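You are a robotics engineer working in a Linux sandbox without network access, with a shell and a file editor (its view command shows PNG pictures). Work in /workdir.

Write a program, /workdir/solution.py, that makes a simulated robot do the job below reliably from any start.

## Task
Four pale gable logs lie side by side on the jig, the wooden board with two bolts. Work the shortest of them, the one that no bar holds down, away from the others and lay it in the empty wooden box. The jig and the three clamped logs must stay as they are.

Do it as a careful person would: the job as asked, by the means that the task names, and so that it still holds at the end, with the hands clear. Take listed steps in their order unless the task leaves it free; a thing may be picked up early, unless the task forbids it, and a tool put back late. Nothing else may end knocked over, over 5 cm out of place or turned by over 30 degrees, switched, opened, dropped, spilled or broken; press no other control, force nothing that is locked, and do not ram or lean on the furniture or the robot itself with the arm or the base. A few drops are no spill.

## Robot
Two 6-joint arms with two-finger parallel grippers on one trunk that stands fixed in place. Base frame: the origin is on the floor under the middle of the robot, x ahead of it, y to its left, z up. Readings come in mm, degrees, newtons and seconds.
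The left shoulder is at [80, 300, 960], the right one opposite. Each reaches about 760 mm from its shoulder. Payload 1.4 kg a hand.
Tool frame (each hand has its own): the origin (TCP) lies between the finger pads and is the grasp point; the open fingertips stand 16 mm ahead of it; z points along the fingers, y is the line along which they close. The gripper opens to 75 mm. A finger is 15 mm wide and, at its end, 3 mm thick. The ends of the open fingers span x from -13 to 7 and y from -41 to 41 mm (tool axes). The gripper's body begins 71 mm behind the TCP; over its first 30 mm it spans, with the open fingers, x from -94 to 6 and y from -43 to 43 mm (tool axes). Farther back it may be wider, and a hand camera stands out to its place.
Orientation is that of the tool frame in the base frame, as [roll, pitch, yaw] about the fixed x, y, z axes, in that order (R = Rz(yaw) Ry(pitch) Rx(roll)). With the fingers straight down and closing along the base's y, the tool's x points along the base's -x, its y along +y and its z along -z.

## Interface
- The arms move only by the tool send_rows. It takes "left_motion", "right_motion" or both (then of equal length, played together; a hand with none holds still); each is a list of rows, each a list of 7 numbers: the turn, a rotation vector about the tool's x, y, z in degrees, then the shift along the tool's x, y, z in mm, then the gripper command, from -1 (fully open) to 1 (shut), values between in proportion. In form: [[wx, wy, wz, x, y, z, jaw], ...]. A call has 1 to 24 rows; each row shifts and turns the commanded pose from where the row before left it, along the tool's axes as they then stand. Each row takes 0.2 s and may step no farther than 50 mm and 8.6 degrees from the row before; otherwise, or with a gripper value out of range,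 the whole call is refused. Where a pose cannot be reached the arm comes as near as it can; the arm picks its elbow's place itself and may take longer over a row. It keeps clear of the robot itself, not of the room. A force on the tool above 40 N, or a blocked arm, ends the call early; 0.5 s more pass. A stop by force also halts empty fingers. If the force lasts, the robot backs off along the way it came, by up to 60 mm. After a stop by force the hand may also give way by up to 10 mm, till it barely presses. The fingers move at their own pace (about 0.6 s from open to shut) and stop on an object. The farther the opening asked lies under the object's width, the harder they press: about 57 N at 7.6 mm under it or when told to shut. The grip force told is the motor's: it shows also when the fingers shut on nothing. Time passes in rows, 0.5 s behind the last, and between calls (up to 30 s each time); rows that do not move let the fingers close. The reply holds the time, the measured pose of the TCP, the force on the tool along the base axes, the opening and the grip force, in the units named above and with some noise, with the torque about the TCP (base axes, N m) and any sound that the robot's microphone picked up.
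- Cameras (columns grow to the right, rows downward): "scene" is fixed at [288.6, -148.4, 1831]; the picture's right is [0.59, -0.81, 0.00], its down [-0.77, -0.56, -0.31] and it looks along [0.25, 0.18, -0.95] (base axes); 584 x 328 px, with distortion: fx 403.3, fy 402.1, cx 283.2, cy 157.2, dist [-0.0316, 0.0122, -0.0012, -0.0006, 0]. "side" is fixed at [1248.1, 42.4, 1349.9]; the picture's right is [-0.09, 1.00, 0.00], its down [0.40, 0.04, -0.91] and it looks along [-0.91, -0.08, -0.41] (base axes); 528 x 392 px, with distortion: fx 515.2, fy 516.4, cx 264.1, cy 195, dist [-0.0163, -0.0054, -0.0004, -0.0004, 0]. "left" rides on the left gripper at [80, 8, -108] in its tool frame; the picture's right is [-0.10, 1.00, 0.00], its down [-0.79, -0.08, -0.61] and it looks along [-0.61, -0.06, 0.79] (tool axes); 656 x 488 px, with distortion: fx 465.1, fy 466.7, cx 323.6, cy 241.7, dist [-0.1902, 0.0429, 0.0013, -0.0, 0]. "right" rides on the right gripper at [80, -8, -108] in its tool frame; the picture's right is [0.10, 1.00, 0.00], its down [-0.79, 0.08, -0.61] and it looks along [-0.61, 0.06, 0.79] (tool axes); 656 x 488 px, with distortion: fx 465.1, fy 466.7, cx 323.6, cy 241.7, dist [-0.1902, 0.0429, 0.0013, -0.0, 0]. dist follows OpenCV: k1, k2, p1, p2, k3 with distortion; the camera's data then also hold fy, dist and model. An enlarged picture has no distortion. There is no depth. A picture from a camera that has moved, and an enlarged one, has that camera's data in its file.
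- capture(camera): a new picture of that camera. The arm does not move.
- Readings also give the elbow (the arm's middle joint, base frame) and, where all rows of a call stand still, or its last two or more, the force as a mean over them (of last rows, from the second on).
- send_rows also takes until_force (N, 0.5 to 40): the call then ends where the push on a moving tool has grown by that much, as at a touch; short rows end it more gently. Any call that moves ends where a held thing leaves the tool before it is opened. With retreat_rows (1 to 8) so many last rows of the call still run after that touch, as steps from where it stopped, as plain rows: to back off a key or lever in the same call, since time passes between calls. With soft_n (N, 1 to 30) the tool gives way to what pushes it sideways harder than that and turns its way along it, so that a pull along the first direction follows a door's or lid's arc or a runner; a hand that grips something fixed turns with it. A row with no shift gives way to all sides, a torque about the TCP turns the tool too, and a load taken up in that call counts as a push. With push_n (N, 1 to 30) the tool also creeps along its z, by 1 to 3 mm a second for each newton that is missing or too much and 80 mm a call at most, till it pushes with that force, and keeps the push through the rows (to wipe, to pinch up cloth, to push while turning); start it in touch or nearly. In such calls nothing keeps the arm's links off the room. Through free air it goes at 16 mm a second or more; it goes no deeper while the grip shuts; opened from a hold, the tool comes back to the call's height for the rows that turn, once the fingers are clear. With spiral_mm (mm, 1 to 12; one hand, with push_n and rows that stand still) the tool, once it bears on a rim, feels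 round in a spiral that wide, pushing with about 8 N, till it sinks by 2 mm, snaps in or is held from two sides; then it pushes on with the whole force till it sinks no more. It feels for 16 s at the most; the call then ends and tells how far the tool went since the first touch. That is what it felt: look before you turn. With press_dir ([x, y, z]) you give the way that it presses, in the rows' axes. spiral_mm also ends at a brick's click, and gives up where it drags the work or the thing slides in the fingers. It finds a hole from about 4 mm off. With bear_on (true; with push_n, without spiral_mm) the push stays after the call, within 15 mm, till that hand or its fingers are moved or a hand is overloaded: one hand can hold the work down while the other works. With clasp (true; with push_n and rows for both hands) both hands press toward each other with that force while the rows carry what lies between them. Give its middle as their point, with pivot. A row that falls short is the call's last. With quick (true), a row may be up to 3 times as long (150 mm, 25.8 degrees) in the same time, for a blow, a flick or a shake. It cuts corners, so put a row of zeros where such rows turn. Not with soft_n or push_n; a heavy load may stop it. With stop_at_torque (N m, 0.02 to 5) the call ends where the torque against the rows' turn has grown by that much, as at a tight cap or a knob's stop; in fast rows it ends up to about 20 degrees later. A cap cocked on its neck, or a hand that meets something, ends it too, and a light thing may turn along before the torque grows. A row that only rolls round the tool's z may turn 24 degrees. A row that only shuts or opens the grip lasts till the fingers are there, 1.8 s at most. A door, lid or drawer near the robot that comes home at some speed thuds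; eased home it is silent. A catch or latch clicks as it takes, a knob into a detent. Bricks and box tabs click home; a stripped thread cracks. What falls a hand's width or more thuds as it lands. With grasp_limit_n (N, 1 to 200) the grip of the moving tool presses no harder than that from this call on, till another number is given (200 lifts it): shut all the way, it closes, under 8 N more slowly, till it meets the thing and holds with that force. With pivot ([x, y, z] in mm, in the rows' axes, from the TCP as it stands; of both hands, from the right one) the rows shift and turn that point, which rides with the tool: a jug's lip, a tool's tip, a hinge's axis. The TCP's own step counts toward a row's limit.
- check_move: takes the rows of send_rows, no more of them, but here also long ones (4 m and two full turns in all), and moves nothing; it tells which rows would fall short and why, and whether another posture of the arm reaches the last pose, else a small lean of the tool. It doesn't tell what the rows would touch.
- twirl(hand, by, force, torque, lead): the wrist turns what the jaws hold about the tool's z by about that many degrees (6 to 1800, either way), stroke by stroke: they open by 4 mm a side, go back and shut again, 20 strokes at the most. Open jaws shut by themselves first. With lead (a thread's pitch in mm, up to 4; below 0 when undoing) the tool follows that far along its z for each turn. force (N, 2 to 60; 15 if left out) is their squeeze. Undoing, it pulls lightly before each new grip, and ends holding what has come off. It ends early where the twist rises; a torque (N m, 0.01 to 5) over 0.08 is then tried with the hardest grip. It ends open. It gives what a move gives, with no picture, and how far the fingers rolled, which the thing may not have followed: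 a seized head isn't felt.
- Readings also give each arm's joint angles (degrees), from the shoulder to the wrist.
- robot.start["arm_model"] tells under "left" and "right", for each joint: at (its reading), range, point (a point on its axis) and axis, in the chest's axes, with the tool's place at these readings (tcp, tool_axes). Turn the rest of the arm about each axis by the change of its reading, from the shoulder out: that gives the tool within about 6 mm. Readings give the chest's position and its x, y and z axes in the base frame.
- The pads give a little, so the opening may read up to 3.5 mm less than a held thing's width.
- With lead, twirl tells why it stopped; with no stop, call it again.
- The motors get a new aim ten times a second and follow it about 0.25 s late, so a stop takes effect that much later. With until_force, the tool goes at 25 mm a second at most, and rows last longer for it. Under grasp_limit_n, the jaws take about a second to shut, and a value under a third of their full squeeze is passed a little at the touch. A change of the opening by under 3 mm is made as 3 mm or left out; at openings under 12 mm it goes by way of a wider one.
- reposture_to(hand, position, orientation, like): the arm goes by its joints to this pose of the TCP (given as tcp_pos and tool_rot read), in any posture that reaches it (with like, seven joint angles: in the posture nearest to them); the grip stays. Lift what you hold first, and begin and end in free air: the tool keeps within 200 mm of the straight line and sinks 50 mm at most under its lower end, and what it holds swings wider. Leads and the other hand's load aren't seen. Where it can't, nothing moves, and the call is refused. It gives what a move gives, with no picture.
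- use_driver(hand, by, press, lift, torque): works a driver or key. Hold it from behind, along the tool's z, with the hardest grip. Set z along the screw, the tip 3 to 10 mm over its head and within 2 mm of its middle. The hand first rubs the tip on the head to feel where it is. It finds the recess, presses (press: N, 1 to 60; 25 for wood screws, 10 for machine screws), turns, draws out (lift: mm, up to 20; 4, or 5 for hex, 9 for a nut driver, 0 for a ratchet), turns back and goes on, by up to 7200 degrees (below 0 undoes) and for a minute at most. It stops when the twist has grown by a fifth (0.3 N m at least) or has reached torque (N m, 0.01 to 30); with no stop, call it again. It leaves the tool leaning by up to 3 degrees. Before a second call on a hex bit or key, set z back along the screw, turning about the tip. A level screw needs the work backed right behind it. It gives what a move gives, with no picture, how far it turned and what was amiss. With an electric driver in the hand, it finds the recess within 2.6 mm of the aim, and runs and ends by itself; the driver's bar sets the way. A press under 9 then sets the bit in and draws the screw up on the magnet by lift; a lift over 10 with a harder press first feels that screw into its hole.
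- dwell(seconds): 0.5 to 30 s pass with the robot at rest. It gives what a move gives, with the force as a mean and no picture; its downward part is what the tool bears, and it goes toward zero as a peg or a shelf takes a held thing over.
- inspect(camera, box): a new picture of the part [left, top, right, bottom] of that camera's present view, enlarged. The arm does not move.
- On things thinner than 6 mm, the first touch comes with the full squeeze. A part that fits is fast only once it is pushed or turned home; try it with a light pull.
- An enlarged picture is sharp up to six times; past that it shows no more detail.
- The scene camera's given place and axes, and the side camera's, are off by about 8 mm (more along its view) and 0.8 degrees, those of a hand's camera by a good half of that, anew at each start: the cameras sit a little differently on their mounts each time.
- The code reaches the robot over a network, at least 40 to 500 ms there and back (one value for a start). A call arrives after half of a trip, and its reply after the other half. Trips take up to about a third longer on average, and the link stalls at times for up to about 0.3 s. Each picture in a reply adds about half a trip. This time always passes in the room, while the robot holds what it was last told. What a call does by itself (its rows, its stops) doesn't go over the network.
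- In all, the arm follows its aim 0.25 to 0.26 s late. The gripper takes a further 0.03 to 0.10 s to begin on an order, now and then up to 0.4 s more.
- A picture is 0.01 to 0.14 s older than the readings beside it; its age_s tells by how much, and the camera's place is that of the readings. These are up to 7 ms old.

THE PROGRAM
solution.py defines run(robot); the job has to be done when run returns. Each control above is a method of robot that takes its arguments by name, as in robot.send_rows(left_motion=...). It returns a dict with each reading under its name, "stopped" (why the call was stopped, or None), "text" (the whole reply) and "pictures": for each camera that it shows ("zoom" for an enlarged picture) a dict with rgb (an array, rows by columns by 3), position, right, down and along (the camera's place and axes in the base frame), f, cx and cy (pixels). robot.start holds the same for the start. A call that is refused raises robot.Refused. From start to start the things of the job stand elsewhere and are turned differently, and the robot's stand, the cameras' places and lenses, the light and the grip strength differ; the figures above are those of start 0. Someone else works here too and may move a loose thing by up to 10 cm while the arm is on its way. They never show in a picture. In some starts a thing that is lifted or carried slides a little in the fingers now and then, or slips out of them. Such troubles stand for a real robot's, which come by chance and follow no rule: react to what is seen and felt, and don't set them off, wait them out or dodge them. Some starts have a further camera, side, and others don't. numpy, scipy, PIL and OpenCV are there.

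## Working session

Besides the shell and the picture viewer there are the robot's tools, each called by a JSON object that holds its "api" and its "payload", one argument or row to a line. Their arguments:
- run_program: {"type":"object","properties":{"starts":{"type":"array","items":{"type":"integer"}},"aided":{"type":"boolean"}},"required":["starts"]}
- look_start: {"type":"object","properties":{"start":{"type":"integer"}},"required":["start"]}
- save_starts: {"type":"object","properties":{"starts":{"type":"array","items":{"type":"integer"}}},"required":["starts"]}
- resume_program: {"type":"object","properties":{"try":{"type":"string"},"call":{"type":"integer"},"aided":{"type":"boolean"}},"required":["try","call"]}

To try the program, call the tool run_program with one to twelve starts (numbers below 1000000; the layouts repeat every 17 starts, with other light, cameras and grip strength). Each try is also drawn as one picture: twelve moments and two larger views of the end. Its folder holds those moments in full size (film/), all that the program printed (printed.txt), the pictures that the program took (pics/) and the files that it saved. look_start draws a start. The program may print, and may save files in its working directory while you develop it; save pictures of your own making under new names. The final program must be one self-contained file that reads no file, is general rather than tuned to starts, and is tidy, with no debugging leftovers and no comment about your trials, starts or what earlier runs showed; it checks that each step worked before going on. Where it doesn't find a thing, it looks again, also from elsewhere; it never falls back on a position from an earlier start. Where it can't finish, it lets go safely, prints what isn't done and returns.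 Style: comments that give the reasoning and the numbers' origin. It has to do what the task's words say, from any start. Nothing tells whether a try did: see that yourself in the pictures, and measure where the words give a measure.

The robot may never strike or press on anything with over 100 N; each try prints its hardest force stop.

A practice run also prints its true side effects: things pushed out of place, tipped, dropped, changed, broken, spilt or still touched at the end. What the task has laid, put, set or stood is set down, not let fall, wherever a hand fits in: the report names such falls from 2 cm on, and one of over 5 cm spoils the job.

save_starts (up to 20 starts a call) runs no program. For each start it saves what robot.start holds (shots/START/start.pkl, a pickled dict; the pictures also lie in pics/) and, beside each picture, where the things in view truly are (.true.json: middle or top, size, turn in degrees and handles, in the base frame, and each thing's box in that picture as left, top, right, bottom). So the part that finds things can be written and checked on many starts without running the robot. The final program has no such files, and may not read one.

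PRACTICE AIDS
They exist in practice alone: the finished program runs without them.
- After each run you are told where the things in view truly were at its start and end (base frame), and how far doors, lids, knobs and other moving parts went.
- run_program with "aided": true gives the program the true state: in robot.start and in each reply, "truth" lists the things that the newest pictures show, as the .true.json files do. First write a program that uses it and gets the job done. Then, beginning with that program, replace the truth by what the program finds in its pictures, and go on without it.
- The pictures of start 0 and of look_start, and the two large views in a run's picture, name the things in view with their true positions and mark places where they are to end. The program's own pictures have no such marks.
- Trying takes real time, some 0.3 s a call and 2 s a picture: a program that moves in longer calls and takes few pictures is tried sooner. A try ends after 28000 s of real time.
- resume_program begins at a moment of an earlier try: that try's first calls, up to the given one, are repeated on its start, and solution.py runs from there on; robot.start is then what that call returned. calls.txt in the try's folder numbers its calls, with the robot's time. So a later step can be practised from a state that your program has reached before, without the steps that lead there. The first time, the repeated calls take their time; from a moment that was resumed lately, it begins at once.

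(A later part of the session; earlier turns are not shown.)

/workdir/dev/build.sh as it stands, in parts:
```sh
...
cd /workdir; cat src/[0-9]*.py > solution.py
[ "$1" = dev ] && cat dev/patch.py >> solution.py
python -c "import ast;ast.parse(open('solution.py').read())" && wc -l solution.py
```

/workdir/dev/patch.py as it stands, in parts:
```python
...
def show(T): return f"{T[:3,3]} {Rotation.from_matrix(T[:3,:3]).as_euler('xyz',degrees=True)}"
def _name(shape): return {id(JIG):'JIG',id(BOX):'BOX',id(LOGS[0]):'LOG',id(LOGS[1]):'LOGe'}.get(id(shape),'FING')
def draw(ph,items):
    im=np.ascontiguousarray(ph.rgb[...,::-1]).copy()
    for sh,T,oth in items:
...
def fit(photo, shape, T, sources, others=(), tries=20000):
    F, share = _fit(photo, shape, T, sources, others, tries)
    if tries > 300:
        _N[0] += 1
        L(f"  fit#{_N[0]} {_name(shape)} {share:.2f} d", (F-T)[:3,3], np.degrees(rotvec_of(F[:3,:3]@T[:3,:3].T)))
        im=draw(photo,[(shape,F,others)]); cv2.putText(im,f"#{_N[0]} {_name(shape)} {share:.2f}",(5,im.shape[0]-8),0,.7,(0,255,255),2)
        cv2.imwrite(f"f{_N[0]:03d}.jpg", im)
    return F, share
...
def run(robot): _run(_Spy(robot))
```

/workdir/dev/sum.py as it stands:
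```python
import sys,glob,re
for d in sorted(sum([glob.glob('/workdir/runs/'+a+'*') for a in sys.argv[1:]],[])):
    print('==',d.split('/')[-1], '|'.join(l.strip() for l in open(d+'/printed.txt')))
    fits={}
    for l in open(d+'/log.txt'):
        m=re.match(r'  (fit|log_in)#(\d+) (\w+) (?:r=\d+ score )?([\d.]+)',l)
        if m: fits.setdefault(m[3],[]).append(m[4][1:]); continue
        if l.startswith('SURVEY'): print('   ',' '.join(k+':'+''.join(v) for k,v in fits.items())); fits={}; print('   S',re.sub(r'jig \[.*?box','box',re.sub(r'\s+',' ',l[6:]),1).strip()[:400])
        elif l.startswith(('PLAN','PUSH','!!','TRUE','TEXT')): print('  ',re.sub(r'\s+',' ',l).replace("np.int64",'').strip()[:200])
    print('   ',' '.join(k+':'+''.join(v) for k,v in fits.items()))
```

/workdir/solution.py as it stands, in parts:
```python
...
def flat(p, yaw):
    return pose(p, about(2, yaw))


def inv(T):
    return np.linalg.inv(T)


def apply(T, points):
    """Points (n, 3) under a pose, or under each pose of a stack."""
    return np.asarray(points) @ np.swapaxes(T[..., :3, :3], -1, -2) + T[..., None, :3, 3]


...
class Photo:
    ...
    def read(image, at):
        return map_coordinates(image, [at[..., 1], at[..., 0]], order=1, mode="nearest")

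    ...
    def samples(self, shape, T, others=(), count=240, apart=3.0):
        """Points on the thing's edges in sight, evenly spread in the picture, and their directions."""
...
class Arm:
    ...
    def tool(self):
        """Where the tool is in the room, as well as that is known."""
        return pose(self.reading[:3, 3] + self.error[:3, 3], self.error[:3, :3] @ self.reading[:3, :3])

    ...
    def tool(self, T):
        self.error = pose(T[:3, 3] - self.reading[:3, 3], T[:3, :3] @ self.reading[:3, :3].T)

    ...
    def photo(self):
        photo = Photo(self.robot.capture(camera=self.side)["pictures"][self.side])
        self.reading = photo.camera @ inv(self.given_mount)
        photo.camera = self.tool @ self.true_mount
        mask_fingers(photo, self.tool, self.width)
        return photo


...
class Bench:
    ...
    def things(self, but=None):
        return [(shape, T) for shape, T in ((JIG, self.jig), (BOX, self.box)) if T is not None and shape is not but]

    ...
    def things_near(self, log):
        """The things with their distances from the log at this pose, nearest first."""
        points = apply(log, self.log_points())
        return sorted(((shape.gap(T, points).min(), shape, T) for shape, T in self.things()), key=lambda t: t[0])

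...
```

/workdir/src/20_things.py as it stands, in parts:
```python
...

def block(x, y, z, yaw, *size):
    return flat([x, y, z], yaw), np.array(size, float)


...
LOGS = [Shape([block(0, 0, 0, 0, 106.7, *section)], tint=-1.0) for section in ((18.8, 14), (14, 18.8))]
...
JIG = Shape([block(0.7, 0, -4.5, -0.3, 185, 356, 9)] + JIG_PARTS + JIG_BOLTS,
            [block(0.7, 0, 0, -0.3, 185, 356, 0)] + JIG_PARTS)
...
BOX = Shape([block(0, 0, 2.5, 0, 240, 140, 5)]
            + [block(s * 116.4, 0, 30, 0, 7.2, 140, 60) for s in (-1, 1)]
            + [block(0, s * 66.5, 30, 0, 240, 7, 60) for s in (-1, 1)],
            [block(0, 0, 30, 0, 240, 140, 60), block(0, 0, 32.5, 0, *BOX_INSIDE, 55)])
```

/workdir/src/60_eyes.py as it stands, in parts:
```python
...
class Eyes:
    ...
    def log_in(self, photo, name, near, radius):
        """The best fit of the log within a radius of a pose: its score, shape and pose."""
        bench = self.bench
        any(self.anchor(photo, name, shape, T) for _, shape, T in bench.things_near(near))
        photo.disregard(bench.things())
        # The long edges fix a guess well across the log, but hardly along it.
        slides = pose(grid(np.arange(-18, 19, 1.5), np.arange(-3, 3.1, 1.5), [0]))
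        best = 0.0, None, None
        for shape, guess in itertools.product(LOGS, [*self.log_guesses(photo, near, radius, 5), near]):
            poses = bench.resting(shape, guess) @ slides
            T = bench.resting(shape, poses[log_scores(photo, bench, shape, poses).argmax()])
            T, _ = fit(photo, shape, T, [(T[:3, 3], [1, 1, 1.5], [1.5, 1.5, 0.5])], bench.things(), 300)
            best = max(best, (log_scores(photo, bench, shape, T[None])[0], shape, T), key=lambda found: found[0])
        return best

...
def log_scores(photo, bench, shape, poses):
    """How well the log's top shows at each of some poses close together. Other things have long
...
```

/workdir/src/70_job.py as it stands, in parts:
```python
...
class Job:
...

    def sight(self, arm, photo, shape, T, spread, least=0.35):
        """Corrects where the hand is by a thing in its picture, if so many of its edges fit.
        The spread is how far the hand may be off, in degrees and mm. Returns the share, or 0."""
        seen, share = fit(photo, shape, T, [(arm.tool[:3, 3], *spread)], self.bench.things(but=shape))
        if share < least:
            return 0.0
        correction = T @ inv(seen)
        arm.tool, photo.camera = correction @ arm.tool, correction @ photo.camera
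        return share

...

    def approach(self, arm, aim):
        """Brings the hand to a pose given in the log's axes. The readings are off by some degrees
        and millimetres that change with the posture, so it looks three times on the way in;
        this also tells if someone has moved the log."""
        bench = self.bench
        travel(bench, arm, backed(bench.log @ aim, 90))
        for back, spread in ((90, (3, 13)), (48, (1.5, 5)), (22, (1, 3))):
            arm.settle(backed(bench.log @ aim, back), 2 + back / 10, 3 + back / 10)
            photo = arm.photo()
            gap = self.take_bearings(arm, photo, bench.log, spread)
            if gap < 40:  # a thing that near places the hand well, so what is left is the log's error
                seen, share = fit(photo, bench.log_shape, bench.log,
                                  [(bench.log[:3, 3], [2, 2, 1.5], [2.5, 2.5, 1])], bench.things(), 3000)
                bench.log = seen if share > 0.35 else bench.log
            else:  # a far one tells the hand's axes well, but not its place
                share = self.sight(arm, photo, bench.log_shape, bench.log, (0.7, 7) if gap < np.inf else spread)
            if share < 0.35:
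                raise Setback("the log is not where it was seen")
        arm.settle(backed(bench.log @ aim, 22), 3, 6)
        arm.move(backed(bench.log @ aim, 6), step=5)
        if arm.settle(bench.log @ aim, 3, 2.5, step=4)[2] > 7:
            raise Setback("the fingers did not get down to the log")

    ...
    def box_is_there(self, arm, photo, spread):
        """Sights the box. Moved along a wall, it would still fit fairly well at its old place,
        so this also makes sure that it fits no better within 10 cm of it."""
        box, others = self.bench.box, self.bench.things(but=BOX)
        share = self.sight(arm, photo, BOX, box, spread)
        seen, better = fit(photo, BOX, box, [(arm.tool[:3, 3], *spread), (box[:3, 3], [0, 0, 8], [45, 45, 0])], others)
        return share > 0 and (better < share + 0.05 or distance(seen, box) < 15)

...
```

View /workdir/runs/016_start7/film.png

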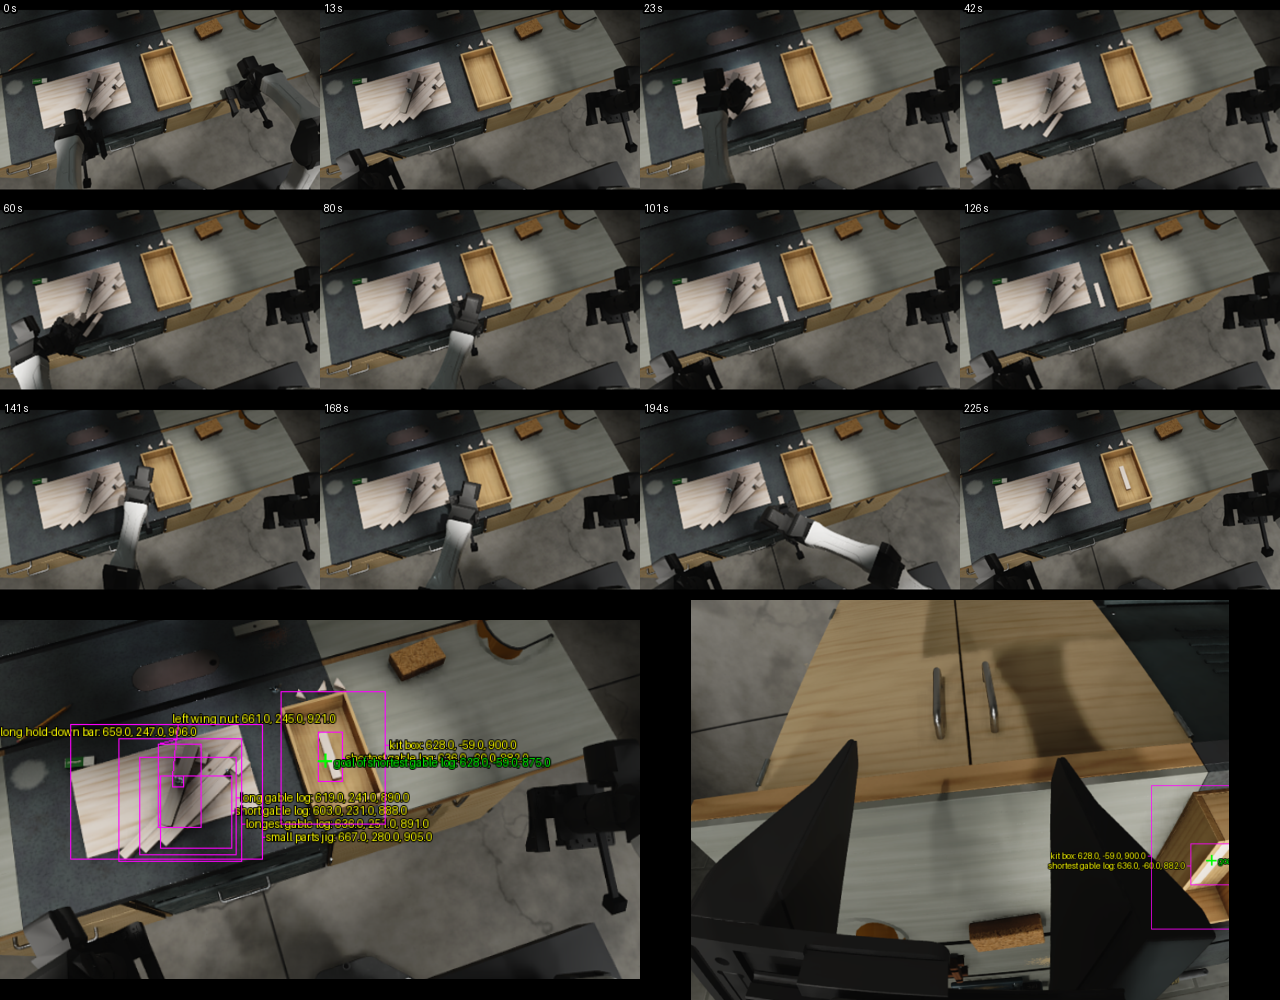

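```bash
cd /workdir && grep -n "PLAN" runs/016_start7/log.txt | cut -c1-60; awk '/PLAN \(4.2/,/SURVEY/' runs/016_start7/log.txt | cut -c1-220; cat runs/016_start7/calls.txt | sed -n 62,100p | cut -c1-200
```

```text
15:PLAN None
45:PLAN (14.3, 'left', -49, '[-40.9   0.    9.9] [180.  34. 
87:PLAN (17.8, 'right', 0, '[-28.    0.    9.5] [180.  38. 1
109:PLAN (4.2, 'left', 0, '[-38.5   0.   10.4] [180.  25. 18
157:PLAN (16.9, 'right', 0, '[-42.    0.    9.5] [180.  38. 
PLAN (4.2, 'left', 0, '[-38.5   0.   10.4] [180.  25. 180.]', '[528.  56. 877.] [0. 0. 0.]')
pick t=43
    l open_to 40.0 {} [312.  369.9 988.8] w 40.0
    l move to [516.2  53.6 969. ] err [ 1.2  1.2 -0.2] [0.3 0.2 0.1] q [28.8 45.1 44.4 64.8 99.6 25.1] lead [ 0.3 -1.4  1.6 -1.1  0.3  0.4] w 40.0 
  fit#37 JIG 0.64 d [-3.6 -1.7  0.9] [-0.5  0.4  0.6]
  sight 0.64 error [-1.9 -0.7 -8.6] [3.5 1.9 1.1]
  fit#38 LOG 0.66 d [0.4 0.8 0.2] [0.3 0.3 0.2]
    l move to [534.6  53.8 931.4] err [ 3.9 -0.6  3.1] [-0.6 -1.   0.1] q [27.9 49.  44.7 59.8 99.  25.5] lead [-0.   0.9 -0.2  0.1 -0.3  0.3] w 40.0 
  fit#39 JIG 0.63 d [ 0.3  2.7 -0.5] [-0.1  0.   0.2]
  sight 0.63 error [-2.9 -3.1 -8.6] [3.6 1.8 1. ]
  fit#40 LOG 0.54 d [ 0.2  0.2 -0. ] [0.3 0.1 0.3]
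    l move to [545.7  53.6 907.8] err [-0.3  0.3 -0.2] [-0.5  0.1 -0. ] q [27.1 52.  45.3 57.4 98.6 25.1] lead [-0.   1.1 -0.9  0.1  0.2 -0.3] w 40.0 
  fit#41 JIG 0.63 d [ 0.2 -0.1 -0.8] [-0.  -0.  -0.1]
  sight 0.63 error [-2.8 -3.2 -7.9] [3.6 1.8 1.1]
  fit#42 LOG 0.57 d [ 0.1  0.2 -0.2] [-0.1 -0.1  0. ]
    l move to [552.5  54.  893.1] err [-2.  -0.5 -4.9] [0.2 0.6 0. ] q [27.  54.  46.  55.3 98.8 24.8] lead [-0.2  0.8 -0.1 -0.4  0.2 -0.4] w 40.0 
    l move to [555.   54.  887.6] err [ 2.   0.  -1.1] [0.  0.1 0.1] q [26.6 55.3 44.  55.3 98.7 24.5] lead [-0.1 -0.1  1.2 -1.   0.2 -0.4] w 40.0 
    l open_to 0 {} [557.5  53.2 886.8] w 18.4
    l move to [557.1  54.1 921.5] err [ 1.2 -0.6  8.6] [-0.6 -1.3 -0.1] q [26.7 57.  31.3 65.  98.8 24.6] lead [-0.2 -0.8  1.4 -0.5 -0.1 -0.2] w 18.2 
deliver t=45
    l move to [489.5  56.  922.4] err [2.3 0.2 0.6] [-0.1 -0.3 -0.1] q [29.9 35.8 70.  48.3 99.7 27.4] lead [ 0.4 -0.9  0.7 -0.1  0.4  0.5] w 18.0 
TRUE t=None shortest gable log [541.0, 58.0, 904.0] -1.0 32 [870.0, 938.0]
  fit#43 LOG 0.53 d [-2.1  0.1 -3. ] [ 1.   4.1 -0. ]
  LOAD grip [-36.3   0.   10.4] [180.  25. 180.] tool [493.8  54.7 926.4] [-179.5   26.  -180. ]
  fit#44 JIG 0.57 d [-16.3   5.1 -19. ] [ 1.6  2.8 -0.1]
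  sight 0.57 error [10.9 -7.   9.6] [ 2.  -1.   1.1]
    l move to [491.7  56.  922.4] err [ 14.4 -10.3  18.6] [-2.4 -4.8 -0.1] q [ 30.7  35.   71.6  45.8 100.3  28.1] lead [ 0.1  1.9  1.3  3.7 -0.   0.2] w 18.0 
    l move to [491.7  56.  922.4] err [12.8 -8.  11.8] [-2.2 -3.5 -0.3] q [30.4 35.7 71.8 46.2 99.6 27.7] lead [-0.2  1.8  1.1  3.7 -0.1 -0.2] w 18.0 
    l move to [491.7  56.  922.4] err [12.6 -7.3 11. ] [-2.  -3.4 -0.3] q [30.3 35.8 71.8 46.3 99.6 27.5] lead [-0.2  1.7  1.1  3.6  0.6  0. ] w 18.0 
    l move to [491.7  56.  922.4] err [11.9 -6.9  9.1] [-1.9 -3.1 -0.2] q [30.3 35.9 71.8 46.4 99.7 27.7] lead [-0.1  1.6  1.1  3.5  0.7  0.3] w 18.0 
    l move to [491.7  56.  922.4] err [10.8 -6.5  6.1] [-1.7 -2.8 -0.1] q [30.3 36.  72.2 46.3 99.6 27.7] lead [-0.   1.5  0.7  3.6  0.9  0.4] w 18.0 
set_down t=46
    l move to [491.7  56.  877.4] err [14.3 -6.9 34. ] [-2.5 -4.6 -0.1] q [30.3 35.4 77.7 39.4 99.9 27.8] lead [0.1 3.9 2.6 0.2 0.6 0.3] w 18.0 
    l open_to 0 {'force': 4} [506.3  49.1 914.7] w 18.8
    l move to [491.7  56.  877.4] err [13.3 -9.  23.6] [-2.4 -4.3 -0.3] q [30.5 36.2 78.7 38.  99.9 27.7] lead [-0.   2.6  1.3  1.9  0.   0.1] w 19.2 
    l open_to 36.0 {} [507.3  46.6 903.8] w 36.2
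    l move to [507.3  46.6 943.8] err [-1.9  0.8 -5.6] [0.2 0.6 0.1] q [30.4 34.9 72.4 45.4 99.7 27.9] lead [ 0.1 -0.8 -1.1  1.   0.2  0.2] w 36.2 
clear_hands t=46
    l move to [310. 370. 990.] err [0.9 1.  0.6] [-0.  -0.1  0. ] q [-18.6  -2.6 106.1  68.2  86.7  -9.3] lead [-0.  -0.8  0.6  0.3 -0.3 -0.1] w 36.2 
    l open_to 75.0 {} [311.4 371.3 990.9] w 75.0
TRUE t=None shortest gable log [536.0, 61.0, 877.0] 0.0 0 [870.0, 884.0]
  fit#45 JIG 0.70 d [0.1 0.1 4.1] [-0.4  0.1  0. ]
  fit#46 BOX 0.66 d [-0.   0.   6.7] [-0.6 -0.3  0. ]
  fit#47 JIG 0.75 d [-0.9 -0.   6.3] [ 0.  -0.1 -0. ]
  log_in#48 scene r=70 score 0.88 LOG [532.4  52.9 877. ] [-0.2 -0.  -0.2]
SURVEY jig [663.5 271.9 886.4] [ 0.  -4.5  0.4] box [623.7 -67.4 870. ] [ 0.   0.  -0.7] log [532.4  52.9 877. ] [ 0.   0.  -0.2] in jig [-132.9 -218.1    1. ] [-0.   4.5 -0.6] front [477.  171.8 870. ] [ 0.   0.  -0.6]
62 109.0 s send_rows
63 109.1 s capture
64 114.5 s send_rows
65 115.3 s send_rows
66 116.5 s send_rows
67 116.6 s inspect
68 117.2 s inspect
69 117.7 s inspect
70 126.3 s send_rows
71 127.6 s send_rows
72 131.2 s send_rows
73 131.3 s capture
74 133.5 s send_rows
75 133.6 s capture
76 135.6 s send_rows
77 135.7 s capture
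78 137.9 s send_rows
79 138.9 s send_rows
80 139.9 s send_rows
81 141.2 s send_rows
82 142.9 s send_rows
83 144.5 s send_rows
84 144.7 s capture
85 146.8 s send_rows
86 148.3 s send_rows
87 149.5 s send_rows
88 150.7 s send_rows
89 152.1 s send_rows
90 156.4 s send_rows
91 158.4 s send_rows
92 159.4 s send_rows
93 162.9 s send_rows
94 164.5 s send_rows
95 165.7 s send_rows
96 167.5 s send_rows
97 171.4 s send_rows
98 172.3 s send_rows
99 173.5 s send_rows
100 173.6 s inspect
```

```bash
cd /workdir && python dev/mont.py /tmp/m.png 2 1 runs/016_start7/f042.jpg runs/016_start7/f043.jpg runs/016_start7/f044.jpg runs/016_start7/f041.jpg; cat dev/mont.py
```

```text
import sys,cv2,numpy as np
def mont(ims,cols,out,labels=None):
    h=max(i.shape[0] for i in ims); w=max(i.shape[1] for i in ims)
    rows=(len(ims)+cols-1)//cols
    M=np.zeros((rows*h,cols*w,3),np.uint8)
    for k,i in enumerate(ims):
        r,c=divmod(k,cols)
        M[r*h:r*h+i.shape[0],c*w:c*w+i.shape[1]]=i
        if labels: cv2.putText(M,str(labels[k]),(c*w+5,r*h+20),0,0.6,(0,255,255),2)
    cv2.imwrite(out,M)
if __name__=='__main__':
    out=sys.argv[1]; cols=int(sys.argv[2]); sc=float(sys.argv[3])
    fs=sys.argv[4:]
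    mont([cv2.resize(cv2.imread(f),None,fx=sc,fy=sc,interpolation=cv2.INTER_AREA if sc<1 else cv2.INTER_CUBIC) for f in fs],cols,out,[f.replace('/pics','').replace('shots/','')[-28:] for f in fs])
```

View /tmp/m.png

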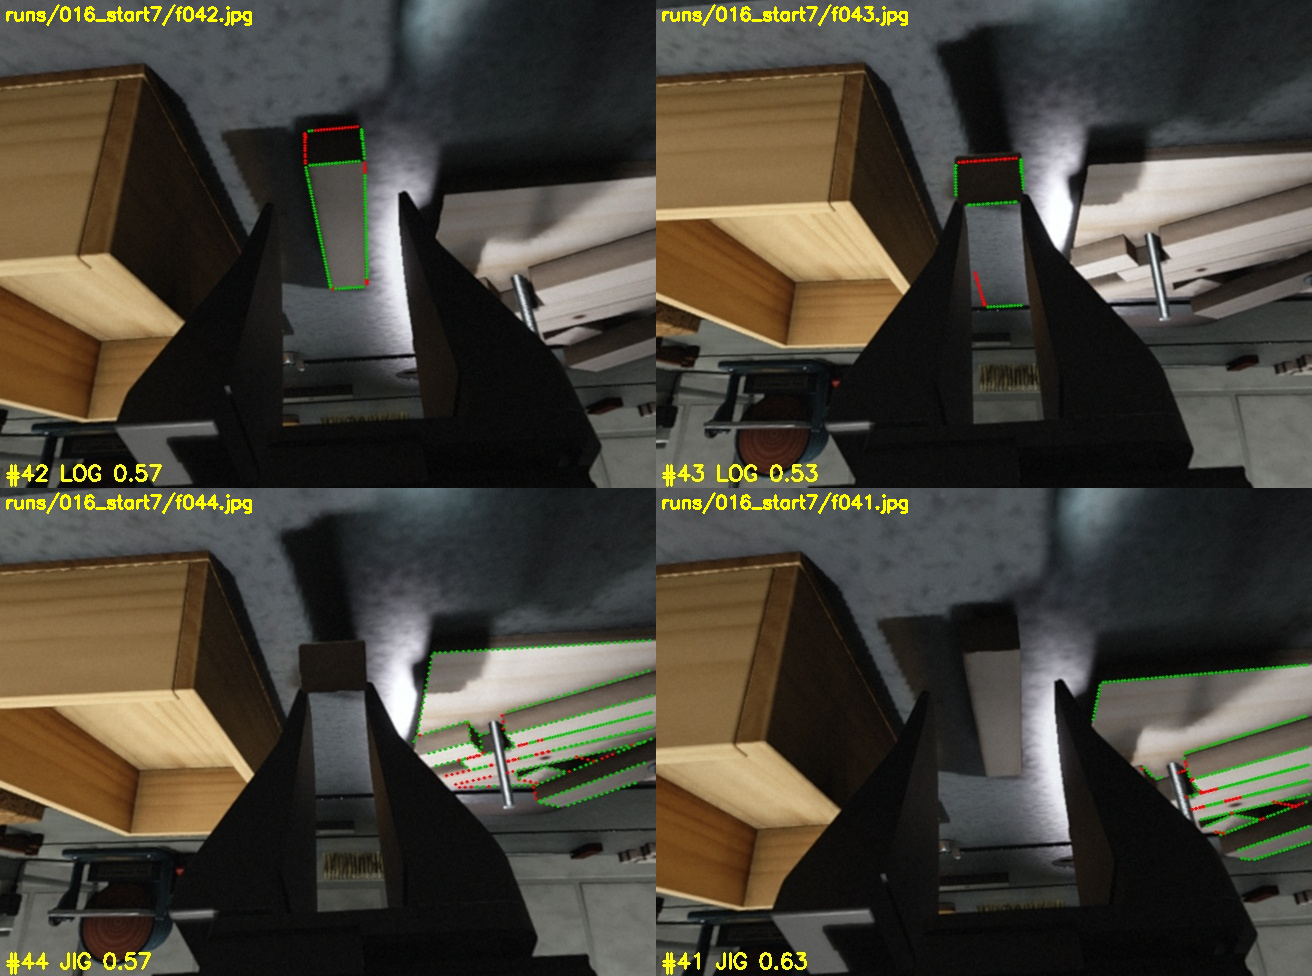

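```bash
cd /workdir && python - <<'E'
import re
p='src/20_things.py'; s=open(p).read()
s=s.replace('''def block(x, y, z, yaw, *size):''','''class Group:
    """Several things as one, in the axes of a pose T, with the members of a Shape that fit() needs."""

    def __init__(self, things, T):
        self.things = [(shape, inv(T) @ where) for shape, where in things]
        self.edges = np.concatenate([apply(where, shape.edges) for shape, where in self.things])

    def hides(self, T, eye, points):
        return np.any([shape.hides(T @ where, eye, points) for shape, where in self.things], axis=0)


def block(x, y, z, yaw, *size):''')
open(p,'w').write(s)
p='src/70_job.py'; s=open(p).read()
old=s[s.index('    def sight('):s.index('    def approach(')]
new='''    def sight(self, arm, photo, things, spread, least=0.35):
        """Corrects where the hand is by things in its picture, if so many of their edges fit.
        The spread is how far the hand may be off, in degrees and mm. Returns the share, or 0."""
        others = [thing for thing in self.bench.things() if all(thing[0] is not shape for shape, _ in things)]
        T = things[0][1]
        seen, share = fit(photo, Group(things, T), T, [(arm.tool[:3, 3], *spread)], others)
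        if share < least:
            return 0.0
        correction = T @ inv(seen)
        arm.tool, photo.camera = correction @ arm.tool, correction @ photo.camera
        return share

    def take_bearings(self, arm, photo, log, spread):
        """Sights the jig and the box, and returns the log's distance from the nearer one in view.
        A corner of one thing alone leaves the distance in doubt, so both are tried together first."""
        in_view = [(gap, (shape, T), len(photo.samples(shape, T, self.bench.things(but=shape))[0]))
                   for gap, shape, T in self.bench.things_near(log)]
        in_view = [seen for seen in in_view if seen[2] > 40]
        for chosen in [in_view] + [[seen] for seen in in_view if len(in_view) > 1]:
            if sum(count for _, _, count in chosen) > 120 and self.sight(arm, photo, [c[1] for c in chosen], spread, 0.42):
                return chosen[0][0]
        return np.inf

'''
s=s.replace(old,new)
s=s.replace("self.sight(arm, photo, bench.log_shape, bench.log, (0.7, 7) if gap < np.inf else spread)","self.sight(arm, photo, [(bench.log_shape, bench.log)], (0.7, 7) if gap < np.inf else spread)")
s=s.replace("share = self.sight(arm, photo, BOX, box, spread)","share = self.sight(arm, photo, [(BOX, box)], spread)")
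open(p,'w').write(s)
p='src/60_eyes.py'; s=open(p).read()
s=s.replace('''            best = max(best, (log_scores(photo, bench, shape, T[None])[0], shape, T), key=lambda found: found[0])''','''            odds = 1.0 if shape is LOGS[0] else 0.85  # only a fall leaves it on its narrow side
            best = max(best, (odds * log_scores(photo, bench, shape, T[None])[0], shape, T), key=lambda found: found[0])''')
open(p,'w').write(s)
p='dev/patch.py'; s=open(p).read()
s=s.replace("def _name(shape): return {","def _name(shape):\n    if isinstance(shape,Group): return 'h'+''.join(_name(t[0]) for t in shape.things)\n    return {")
open(p,'w').write(s)
p='dev/sum.py'; s=open(p).read()
s=s.replace("re.sub(r'\\s+',' ',l[6:]),1)","re.sub(r'\\s+',' ',l[6:]),count=1)").replace("print('  ',re.sub(r'\\s+',' ',l).replace(\"np.int64\",'')","print('  ',re.sub(r'\\s+',' ',l).replace('t=None ','').replace('shortest gable ','').replace('.0','')")
s=s.replace("print('   S',re.sub(r'jig \\[.*?box','box',","print('   S',re.sub(r'jig \\[.*?box(.*?\\]).*?log(.*?)in jig.*',r'box\\1 log\\2',")
open(p,'w').write(s)
E
python - <<'E'
import sys; sys.path.insert(0,'/workdir')
import subprocess; subprocess.run('dev/build.sh dev',shell=True,cwd='/workdir')
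import solution as S, numpy as np
g=S.Group([(S.JIG,S.flat([600,200,880],0)),(S.BOX,S.flat([600,-100,870],10))],S.flat([600,200,880],0)); print(g.edges.shape, S.JIG.edges.shape)
E
python dev/sum.py 016_start3 | head -8
```

```text
1291 solution.py
(100, 2, 3) (76, 2, 3)
== 016_start3 Setback: the log is not where it was seen|The shortest log lies in the box.
   TRUE log [536, 121, 887] -60 5 [877, 897]
   TRUE kit box [563, -208, 900] -120 0 [870, 930]
    FING:.87.91 JIG:.65.67 BOX:.75 scene:.79
   S box [ 566.7 -201.3 870. ] log [540.6 127.6 886.9] [ 3.4 -2.3 -59.9]
   PLAN None
   PUSH left [540.6 127.6 886.9] [ 3.4 -2.3 -59.9] [63.5 0. 12.2] [180. 30. 180.]
   TRUE log [480, 165, 877] -46 0 [870, 884]
```

{"api": "run_program", "payload": {
  "starts": [17,18,19,21,22,23],
  "aided": true
}}

```text
start 17: the program ran to its end; ended at 145 s after 88 calls; force stops 0; side effects: none; picture: runs/017_start17/film.png
truly, at the start (base frame, mm): shortest gable log middle [586.0, 171.0, 887.0], turned -60.0 degrees; kit box top [563.0, -148.0, 875.0], turned 116.0 degrees; kit box middle [563.0, -148.0, 900.0], turned 116.0 degrees; short gable log middle [602.0, 181.0, 888.0], turned -60.0 degrees; long gable log middle [619.0, 191.0, 890.0], turned -60.0 degrees; longest gable log middle [636.0, 201.0, 891.0], turned -60.0 degrees; long hold-down bar middle [659.0, 197.0, 906.0], turned -33.0 degrees; small parts jig middle [667.0, 230.0, 905.0], turned -90.0 degrees; left wing nut middle [661.0, 195.0, 921.0], turned -90.0 degrees; heel block middle [717.0, 161.0, 897.0], turned -120.0 degrees; heel block middle [665.0, 71.0, 893.0], turned -60.0 degrees; eraser middle [785.0, 390.0, 876.0], turned -102.0 degrees; sanding block middle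 [800.0, -370.0, 885.0], turned -82.0 degrees; pine offcut middle [791.0, -190.0, 877.0], turned -133.0 degrees; pine offcut middle [800.0, -145.0, 877.0], turned -9.0 degrees; pine offcut middle [794.0, -100.0, 877.0], turned -125.0 degrees
truly, at the end (base frame, mm): shortest gable log middle [577.0, -134.0, 882.0], turned -46.0 degrees; kit box top [563.0, -148.0, 875.0], turned 116.0 degrees; short gable log middle [602.0, 181.0, 888.0], turned -60.0 degrees; kit box middle [563.0, -148.0, 900.0], turned 116.0 degrees; long gable log middle [619.0, 191.0, 890.0], turned -60.0 degrees; longest gable log middle [636.0, 201.0, 891.0], turned -60.0 degrees; long hold-down bar middle [659.0, 197.0, 906.0], turned -33.0 degrees; left wing nut middle [661.0, 195.0, 921.0], turned -90.0 degrees; small parts jig middle [667.0, 230.0, 905.0], turned -90.0 degrees
The shortest log lies in the box.

start 18: the program ran to its end; ended at 155 s after 87 calls; force stops 0; side effects: none; picture: runs/017_start18/film.png
truly, at the start (base frame, mm): shortest gable log middle [536.0, 221.0, 887.0], turned -60.0 degrees; kit box top [501.0, -151.0, 875.0], turned 84.0 degrees; short gable log middle [552.0, 231.0, 888.0], turned -60.0 degrees; long gable log middle [569.0, 241.0, 890.0], turned -60.0 degrees; longest gable log middle [586.0, 251.0, 891.0], turned -60.0 degrees; long hold-down bar middle [609.0, 247.0, 906.0], turned -33.0 degrees; left wing nut middle [611.0, 245.0, 921.0], turned -90.0 degrees; small parts jig middle [617.0, 280.0, 905.0], turned -90.0 degrees; kit box middle [501.0, -151.0, 900.0], turned 84.0 degrees; heel block middle [615.0, 121.0, 893.0], turned -60.0 degrees; heel block middle [667.0, 211.0, 897.0], turned -120.0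 degrees; eraser middle [735.0, 440.0, 876.0], turned -102.0 degrees; sanding block middle [750.0, -320.0, 885.0], turned -82.0 degrees
truly, at the end (base frame, mm): shortest gable log middle [501.0, -173.0, 882.0], turned 84.0 degrees; kit box top [501.0, -151.0, 875.0], turned 84.0 degrees; short gable log middle [553.0, 231.0, 888.0], turned -59.0 degrees; long gable log middle [569.0, 241.0, 890.0], turned -59.0 degrees; kit box middle [501.0, -151.0, 900.0], turned 84.0 degrees; longest gable log middle [586.0, 251.0, 891.0], turned -60.0 degrees; left wing nut middle [611.0, 245.0, 921.0], turned -90.0 degrees; long hold-down bar middle [609.0, 247.0, 906.0], turned -33.0 degrees; small parts jig middle [617.0, 280.0, 905.0], turned -90.0 degrees; heel block middle [615.0, 121.0, 893.0], turned -60.0 degrees; heel block middle [667.0, 211.0, 897.0], turned -120.0 degrees
The shortest log lies in the box.

start 19: the program ran to its end; ended at 206 s after 103 calls; force stops 0; side effects: none; picture: runs/017_start19/film.png
truly, at the start (base frame, mm): shortest gable log middle [536.0, 121.0, 887.0], turned -60.0 degrees; kit box top [567.0, -278.0, 875.0], turned 10.0 degrees; short gable log middle [552.0, 131.0, 888.0], turned -60.0 degrees; long gable log middle [569.0, 141.0, 890.0], turned -60.0 degrees; longest gable log middle [586.0, 151.0, 891.0], turned -60.0 degrees; small parts jig middle [617.0, 180.0, 905.0], turned -90.0 degrees; long hold-down bar middle [609.0, 147.0, 906.0], turned -33.0 degrees; kit box middle [567.0, -278.0, 900.0], turned 10.0 degrees; left wing nut middle [611.0, 145.0, 921.0], turned -90.0 degrees; heel block middle [667.0, 111.0, 897.0], turned -120.0 degrees; eraser middle [735.0, 340.0, 876.0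], turned -102.0 degrees; heel block middle [615.0, 21.0, 893.0], turned -60.0 degrees; pine offcut middle [741.0, -240.0, 877.0], turned -133.0 degrees
truly, at the end (base frame, mm): shortest gable log middle [571.0, -279.0, 882.0], turned 10.0 degrees; kit box top [582.0, -276.0, 875.0], turned 10.0 degrees; kit box middle [582.0, -276.0, 900.0], turned 10.0 degrees; short gable log middle [552.0, 131.0, 888.0], turned -60.0 degrees; long gable log middle [569.0, 141.0, 890.0], turned -60.0 degrees; longest gable log middle [586.0, 151.0, 891.0], turned -60.0 degrees; left wing nut middle [611.0, 145.0, 921.0], turned -90.0 degrees; long hold-down bar middle [609.0, 147.0, 906.0], turned -33.0 degrees; small parts jig middle [617.0, 180.0, 905.0], turned -90.0 degrees
Setback: the log is not where it was seen
The shortest log lies in the box.

start 21: the program ran to its end; ended at 172 s after 92 calls; force stops 0; side effects: none; picture: runs/017_start21/film.png
truly, at the start (base frame, mm): shortest gable log middle [586.0, 221.0, 887.0], turned -60.0 degrees; kit box top [614.0, -109.0, 875.0], turned -125.0 degrees; short gable log middle [602.0, 231.0, 888.0], turned -60.0 degrees; long gable log middle [619.0, 241.0, 890.0], turned -60.0 degrees; longest gable log middle [636.0, 251.0, 891.0], turned -60.0 degrees; long hold-down bar middle [659.0, 247.0, 906.0], turned -33.0 degrees; left wing nut middle [661.0, 245.0, 921.0], turned -90.0 degrees; small parts jig middle [667.0, 280.0, 905.0], turned -90.0 degrees; kit box middle [614.0, -109.0, 900.0], turned -125.0 degrees; heel block middle [665.0, 121.0, 893.0], turned -60.0 degrees; heel block middle [717.0, 211.0, 897.0], turned -120.0 degrees; sanding block middle [800.0, -320.0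, 885.0], turned -82.0 degrees; eraser middle [785.0, 440.0, 876.0], turned -102.0 degrees; pine offcut middle [791.0, -140.0, 877.0], turned -133.0 degrees; pine offcut middle [800.0, -95.0, 877.0], turned -9.0 degrees
truly, at the end (base frame, mm): shortest gable log middle [603.0, -127.0, 882.0], turned 57.0 degrees; kit box top [614.0, -109.0, 875.0], turned -125.0 degrees; short gable log middle [603.0, 231.0, 888.0], turned -59.0 degrees; long gable log middle [619.0, 241.0, 890.0], turned -59.0 degrees; longest gable log middle [636.0, 251.0, 891.0], turned -60.0 degrees; long hold-down bar middle [659.0, 247.0, 906.0], turned -33.0 degrees; left wing nut middle [661.0, 245.0, 921.0], turned -90.0 degrees; small parts jig middle [667.0, 280.0, 905.0], turned -90.0 degrees; kit box middle [614.0, -109.0, 900.0], turned -125.0 degrees; heel block middle [665.0, 121.0, 893.0], turned -60.0 degrees; heel block middle [717.0, 211.0, 897.0], turned -120.0 degrees
The shortest log lies in the box.

start 22: the program ran to its end; ended at 184 s after 112 calls; force stops 0; side effects: none; picture: runs/017_start22/film.png
truly, at the start (base frame, mm): shortest gable log middle [536.0, 171.0, 887.0], turned -60.0 degrees; kit box top [552.0, -136.0, 875.0], turned -66.0 degrees; short gable log middle [552.0, 181.0, 888.0], turned -60.0 degrees; long gable log middle [569.0, 191.0, 890.0], turned -60.0 degrees; longest gable log middle [586.0, 201.0, 891.0], turned -60.0 degrees; kit box middle [552.0, -136.0, 900.0], turned -66.0 degrees; small parts jig middle [617.0, 230.0, 905.0], turned -90.0 degrees; long hold-down bar middle [609.0, 197.0, 906.0], turned -33.0 degrees; left wing nut middle [611.0, 195.0, 921.0], turned -90.0 degrees; heel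 block middle [667.0, 161.0, 897.0], turned -120.0 degrees; heel block middle [615.0, 71.0, 893.0], turned -60.0 degrees; eraser middle [735.0, 390.0, 876.0], turned -102.0 degrees; sanding block middle [750.0, -370.0, 885.0], turned -82.0 degrees; pine offcut middle [741.0, -190.0, 877.0], turned -133.0 degrees; pine offcut middle [750.0, -145.0, 877.0], turned -9.0 degrees; pine offcut middle [744.0, -100.0, 877.0], turned -125.0 degrees
truly, at the end (base frame, mm): shortest gable log middle [547.0, -102.0, 882.0], turned -47.0 degrees; kit box top [552.0, -136.0, 875.0], turned -67.0 degrees; short gable log middle [552.0, 181.0, 888.0], turned -59.0 degrees; long gable log middle [569.0, 191.0, 890.0], turned -60.0 degrees; longest gable log middle [587.0, 201.0, 891.0], turned -59.0 degrees; left wing nut middle [612.0, 195.0, 921.0], turned -90.0 degrees; long hold-down bar middle [609.0, 197.0, 906.0], turned -32.0 degrees; small parts jig middle [617.0, 230.0, 905.0], turned -90.0 degrees; kit box middle [552.0, -136.0, 900.0], turned -67.0 degrees; heel block middle [668.0, 161.0, 897.0], turned -120.0 degrees; heel block middle [615.0, 71.0, 893.0], turned -60.0 degrees; eraser middle [735.0, 390.0, 876.0], turned -102.0 degrees; sanding block middle [750.0, -370.0, 885.0], turned -82.0 degrees
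truly, parts that move: left cupboard door turns from 0 (shut) to 110 (open) degrees: 0 at the start, 0 to 0 on the way, 0 at the end
Setback: the left arm was stopped: stopped in row 5 (left hand): the held thing left the tool; the commanded pose is now the measured one
The shortest log lies in the box.

start 23: the program ran to its end; ended at 184 s after 91 calls; force stops 0; side effects: none; picture: runs/017_start23/film.png
truly, at the start (base frame, mm): shortest gable log middle [586.0, 121.0, 887.0], turned -60.0 degrees; kit box top [580.0, -299.0, 875.0], turned -170.0 degrees; short gable log middle [602.0, 131.0, 888.0], turned -60.0 degrees; long gable log middle [619.0, 141.0, 890.0], turned -60.0 degrees; kit box middle [580.0, -299.0, 900.0], turned -170.0 degrees; longest gable log middle [636.0, 151.0, 891.0], turned -60.0 degrees; small parts jig middle [667.0, 180.0, 905.0], turned -90.0 degrees; long hold-down bar middle [659.0, 147.0, 906.0], turned -33.0 degrees; left wing nut middle [661.0, 145.0, 921.0], turned -90.0 degrees; heel block middle [717.0, 111.0, 897.0], turned -120.0 degrees; heel block middle [665.0, 21.0, 893.0], turned -60.0 degrees; eraser middle [785.0, 340.0, 876.0], turned -102.0 degrees
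truly, at the end (base frame, mm): shortest gable log middle [572.0, -304.0, 882.0], turned 10.0 degrees; kit box top [580.0, -299.0, 875.0], turned -170.0 degrees; kit box middle [580.0, -299.0, 900.0], turned -170.0 degrees; short gable log middle [602.0, 132.0, 888.0], turned -60.0 degrees; long gable log middle [619.0, 141.0, 890.0], turned -60.0 degrees; longest gable log middle [636.0, 151.0, 891.0], turned -60.0 degrees; small parts jig middle [667.0, 180.0, 905.0], turned -90.0 degrees; long hold-down bar middle [659.0, 148.0, 906.0], turned -33.0 degrees; left wing nut middle [661.0, 146.0, 921.0], turned -90.0 degrees
truly, parts that move: left cupboard door turns from 0 (shut) to 110 (open) degrees: 0 at the start, 0 to 0 on the way, 0 at the end
The shortest log lies in the box.
```

```bash
cd /workdir && python dev/sum.py 017_start19 017_start22 | cut -c1-230
```

```text
== 017_start19 Setback: the log is not where it was seen|The shortest log lies in the box.
   TRUE log [536, 121, 887] -60 5 [877, 897]
   TRUE kit box [567, -278, 900] 10 0 [870, 930]
    FING:.85.89 JIG:.71.70 BOX:.74 scene:.85
   S box [ 564.2 -277.8 870. ] log [535.4 121.7 886.9] [ -3.4 2.3 120.2]
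   PLAN None
   PUSH left [535.4 121.7 886.9] [ 3.4 -2.3 -59.8] [63.5 0. 12.2] [180. 30. 180.]
   TRUE log [483, 170, 877] -51 0 [870, 884]
    hJIGBOX:.77.78.78 LOG:.56.66.84 JIG:.71.72 BOX:.74 scene:.87
   S box [ 564.3 -277.9 870. ] log [484.3 171.7 877. ] [ 0. 0. 128.8]
   PLAN (17.4, 'left', -51, '[-40.9 0. 9.9] [180. 34. 180.]', '[ 480. -136. 877.] [ 0. 0. -24.]')
   TRUE log [482, -122, 906] -24 5 [896, 915]
   TRUE log [488, -142, 877] -23 0 [870, 884]
    hJIGBOX:.59.58.56 LOG:.71.72.68.75 hBOX:.71 JIG:.72 BOX:.74.78 scene:.93
   S box [ 564.3 -277.9 870. ] log [ 486.3 -141.6 877. ] [ 0. 0. -23.6]
   PLAN (21.7, 'right', -24, '[-2.8 0. 10.6] [180. 19. 180.]', '[ 552.5 -279.9 882. ] [0. 0. 9.4]')
   TRUE log [581, -120, 877] -22 0 [870, 884]
   !! pick the log is not where it was seen
    hBOXJIG:.67 hLOG:.90.05 hBOX:.69 JIG:.72 BOX:.74.79.74 scene:.47.91
   S box [ 564.3 -277.9 870. ] log [ 580.2 -120.1 877. ] [ 0. 0. 157.2]
   PLAN (19.4, 'right', -23, '[-38.5 0. 10.4] [180. 25. 180.]', '[ 552.5 -279.9 882. ] [0. 0. 9.4]')
   TRUE log [551, -284, 954] 10 19 [930, 979]
   TRUE log [558, -280, 899] 10 18 [876, 923]
   TRUE log [571, -279, 882] 10 0 [875, 889]
   TRUE kit box [582, -276, 900] 10 0 [870, 930]
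    hBOXJIG:.62.65.64 hLOG:.67.69.63 LOG:.75.56 hBOX:.58.63 BOX:.57.62.75.79 JIG:.72 scene:.92
   S box [ 578.9 -276.2 870. ] log [ 567.9 -278.3 882. ] [0. 0. 9.2]
    
== 017_start22 Setback: the left arm was stopped: stopped in row 5 (left hand): the held thing left the tool; the commanded pose is now the measured one|The shortest log lies in the box.
   TRUE log [536, 171, 887] -60 5 [877, 897]
   TRUE kit box [552, -136, 900] -66 0 [870, 930]
    FING:.79.92 JIG:.70.70 BOX:.78 scene:.78
   S box [ 545.4 -135. 870. ] log [526.4 171.8 886.9] [ 3.4 -2.3 -59.3]
   PLAN None
   PUSH left [526.4 171.8 886.9] [ 3.4 -2.3 -59.3] [63.5 0. 12.2] [180. 30. 180.]
   TRUE log [483, 217, 877] -50 0 [870, 884]
    hJIGBOX:.68.71.72 LOG:.69.62.82 JIG:.72.74 BOX:.78 scene:.86
   S box [ 545.5 -135. 870. ] log [474.3 218.4 877. ] [ 0. 0. 130.5]
   PLAN (11.8, 'left', -49, '[-40.9 0. 9.9] [180. 34. 180.]', '[468. 24. 877.] [0. 0. 0.]')
   !! move the left arm was stopped: stopped in row 5 (left hand): the held thing left the tool; the commanded pose is now the measured one
   !! deliver the left arm was stopped: stopped in row 5 (left hand): the held thing left the tool; the commanded pose is now the measured one
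   TRUE log [456, 224, 877] -43 0 [870, 884]
    hJIGBOX:.57.57 LOG:.66.71.66 hJIG:.54 JIG:.72.74.68.72 BOX:.77 scene:.32.50.86
   S box [ 545.5 -135. 870. ] log [447.7 225.1 877. ] [ 0. 0. 137.5]
   PLAN (12, 'left', -42, '[-6.9 0. 9.9] [180. 34. 180.]', '[468. 24. 877.] [0. 0. 0.]')
   TRUE log [484, 33, 911] 0 3 [903, 919]
   TRUE log [478, 20, 877] 0 0 [870, 884]
    hJIGBOX:.52.57.57.60 LOG:.82.80.75.71 JIG:.72.74 BOX:.78 scene:.90
   S box [ 545.5 -135. 870. ] log [470.4 21.2 877. ] [ 0. 0. -179.2]
   PLAN (15, 'right', 1, '[-5.9 0. 10.2] [180. 30. 180.]', '[539.2 -98.5 882. ] [ 0. 0. -46.3]')
   TRUE log [552, -99, 972] -44 9 [960, 984]
   TRUE log [547, -104, 915] -46 3 [905, 924]
   TRUE log [547, -102, 882] -47 0 [875, 889]
   TRUE kit box [552, -136, 900] -67 0 [870, 930]
    hJIGBOX:.70.69.67 LOG:.72.80.79.67.75 hBOX:.63.63 BOX:.63.63.78.81 JIG:.72 scene:.86
   S box [ 545.5 -135. 870. ] log [ 540.1 -101.3 882. ] [ 0. 0. 133.4]
    
```

```bash
cd /workdir && python dev/sum.py 017_start17 017_start18 017_start21 017_start23 | grep -v "^   S \|PUSH\|PLAN None" | cut -c1-200; ls runs/017_start22 | head -30 | tr '\n' ' '; grep -l cupboard runs/*/*.txt | head
```

```text
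== 017_start17 The shortest log lies in the box.
   TRUE log [586, 171, 887] -60 5 [877, 897]
   TRUE kit box [563, -148, 900] 116 0 [870, 930]
    FING:.84.86 JIG:.68.68 BOX:.72 scene:.85
   TRUE log [536, 224, 877] -53 0 [870, 884]
    hJIGBOX:.65.69.66 LOG:.71.72.81 JIG:.71.73 BOX:.71 scene:.78
   PLAN (8.7, 'left', -53, '[-42. 0. 9.5] [180. 38. 180.]', '[528. 40. 877.] [ 0. 0. -12.]')
   TRUE log [526, 35, 890] -12 13 [871, 910]
   TRUE log [550, 24, 877] -11 0 [870, 884]
    hJIGBOX:.53.55.55.63 LOG:.66.58.58.74 JIG:.72.74 BOX:.71 scene:.91
   PLAN (11.8, 'right', -10, '[-28. 0. 9.5] [180. 38. 180.]', '[ 581.6 -119.8 882. ] [ 0. 0. -44.3]')
   TRUE log [580, -127, 978] -42 8 [967, 990]
   TRUE log [579, -133, 911] -44 2 [902, 919]
   TRUE log [577, -134, 882] -46 0 [875, 889]
    hBOXJIG:.51.53.55 LOG:.66.60.52.66.62 hBOX:.59.50 BOX:.59.50.71.77 JIG:.72 scene:.87
    
== 017_start18 The shortest log lies in the box.
   TRUE log [536, 221, 887] -60 5 [877, 897]
   TRUE kit box [501, -151, 900] 84 0 [870, 930]
    FING:.82.89 JIG:.71.75 BOX:.72 scene:.78
   TRUE log [486, 273, 877] -55 0 [870, 884]
    hJIGBOX:.68.71.72 LOG:.69.70.83 JIG:.72.74 BOX:.72 scene:.82
   PLAN (15.5, 'left', -54, '[-42. 0. 9.5] [180. 38. 180.]', '[492. 56. 877.] [ 0. 0. 12.]')
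   TRUE log [488, 66, 908] 11 3 [900, 916]
   TRUE log [486, 52, 877] 12 0 [870, 884]
    hJIGBOX:.54.54.52.56 LOG:.71.69.63.76 JIG:.73.77 BOX:.72 scene:.90
   PLAN (19.6, 'right', 12, '[-5.9 0. 10.2] [180. 30. 180.]', '[ 513.9 -175.2 882. ] [ 0. 0. 84.6]')
   TRUE log [508, -177, 970] 84 0 [962, 977]
   TRUE log [500, -173, 917] 84 1 [909, 924]
   TRUE log [501, -173, 882] 84 0 [875, 889]
    hJIGBOX:.57.57.57 LOG:.81.76.75.76.80 hBOX:.65.61 BOX:.64.61.72.80 JIG:.73 scene:.88
    
== 017_start21 The shortest log lies in the box.
   TRUE log [586, 221, 887] -60 5 [877, 897]
   TRUE kit box [614, -109, 900] -125 0 [870, 930]
    FING:.73.84 JIG:.63.20.13.62.15.12.66 BOX:.78 scene:.78
   TRUE log [538, 277, 877] -58 0 [870, 884]
    hJIGBOX:.68.68.68 LOG:.71.55.81 JIG:.65.70 BOX:.78 scene:.74
   PLAN (15, 'left', -58, '[-42. 0. 9.5] [180. 38. 180.]', '[528. 8. 877.] [ 0. 0. 24.]')
   TRUE log [534, 14, 907] 24 3 [897, 917]
   TRUE log [533, 4, 877] 25 0 [870, 884]
    hJIGBOX:.50.49.47 LOG:.61.64.59.59 hBOXJIG:.51 JIG:.65 BOX:.78.71 scene:.85
   PLAN (19.3, 'right', 25, '[-25.9 0. 10.2] [180. 30. 180.]', '[ 596.3 -127.1 882. ] [ 0. 0. 54.6]')
   TRUE log [606, -134, 969] 53 6 [956, 981]
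   TRUE log [603, -127, 913] 55 1 [905, 922]
   TRUE log [603, -127, 882] 57 0 [875, 889]
    hBOXJIG:.51.50.50 LOG:.70.68.66.64.71 hBOX:.53.54 BOX:.53.54.77.75 JIG:.65 scene:.83
    
== 017_start23 The shortest log lies in the box.
   TRUE log [586, 121, 887] -60 5 [877, 897]
   TRUE kit box [580, -299, 900] -170 0 [870, 930]
    FING:.85.89 JIG:.69.69 BOX:.67 scene:.76
   TRUE log [537, 150, 882] -39 6 [870, 894]
    hJIGBOX:.72.70.63 LOG:.49.71.85 JIG:.70.70 BOX:.68 scene:.75
   PLAN (16.4, 'left', -39, '[-40.9 0. 9.9] [180. 34. 180.]', '[540. -72. 877.] [ 0. 0. -12.]')
   TRUE log [520, -83, 907] -12 3 [899, 915]
   TRUE log [526, -72, 877] -11 0 [870, 884]
    hJIGBOX:.58.54.46.60 LOG:.63.59.57.62 JIG:.71.77 BOX:.67 scene:.91
   PLAN (20.9, 'right', -11, '[-4.5 0. 10.4] [180. 25. 180.]', '[ 581.7 -302.7 882. ] [0. 0. 9.3]')
   TRUE log [565, -292, 979] 10 2 [971, 987]
   TRUE log [570, -302, 916] 10 1 [908, 923]
   TRUE log [572, -304, 882] 10 0 [875, 889]
    hJIGBOX:.64.64.64 hLOG:.91.83.82 LOG:.74.75 hBOX:.54.56 BOX:.54.56.68.73 JIG:.71 scene:.84
    
calls.txt f001.jpg f002.jpg f003.jpg f004.jpg f005.jpg f006.jpg f007.jpg f008.jpg f009.jpg f010.jpg f011.jpg f012.jpg f013.jpg f014.jpg f015.jpg f016.jpg f017.jpg f018.jpg f019.jpg f020.jpg f021.jpg f022.jpg f023.jpg f024.jpg f025.jpg f026.jpg f027.jpg f028.jpg f029.jpg 
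```

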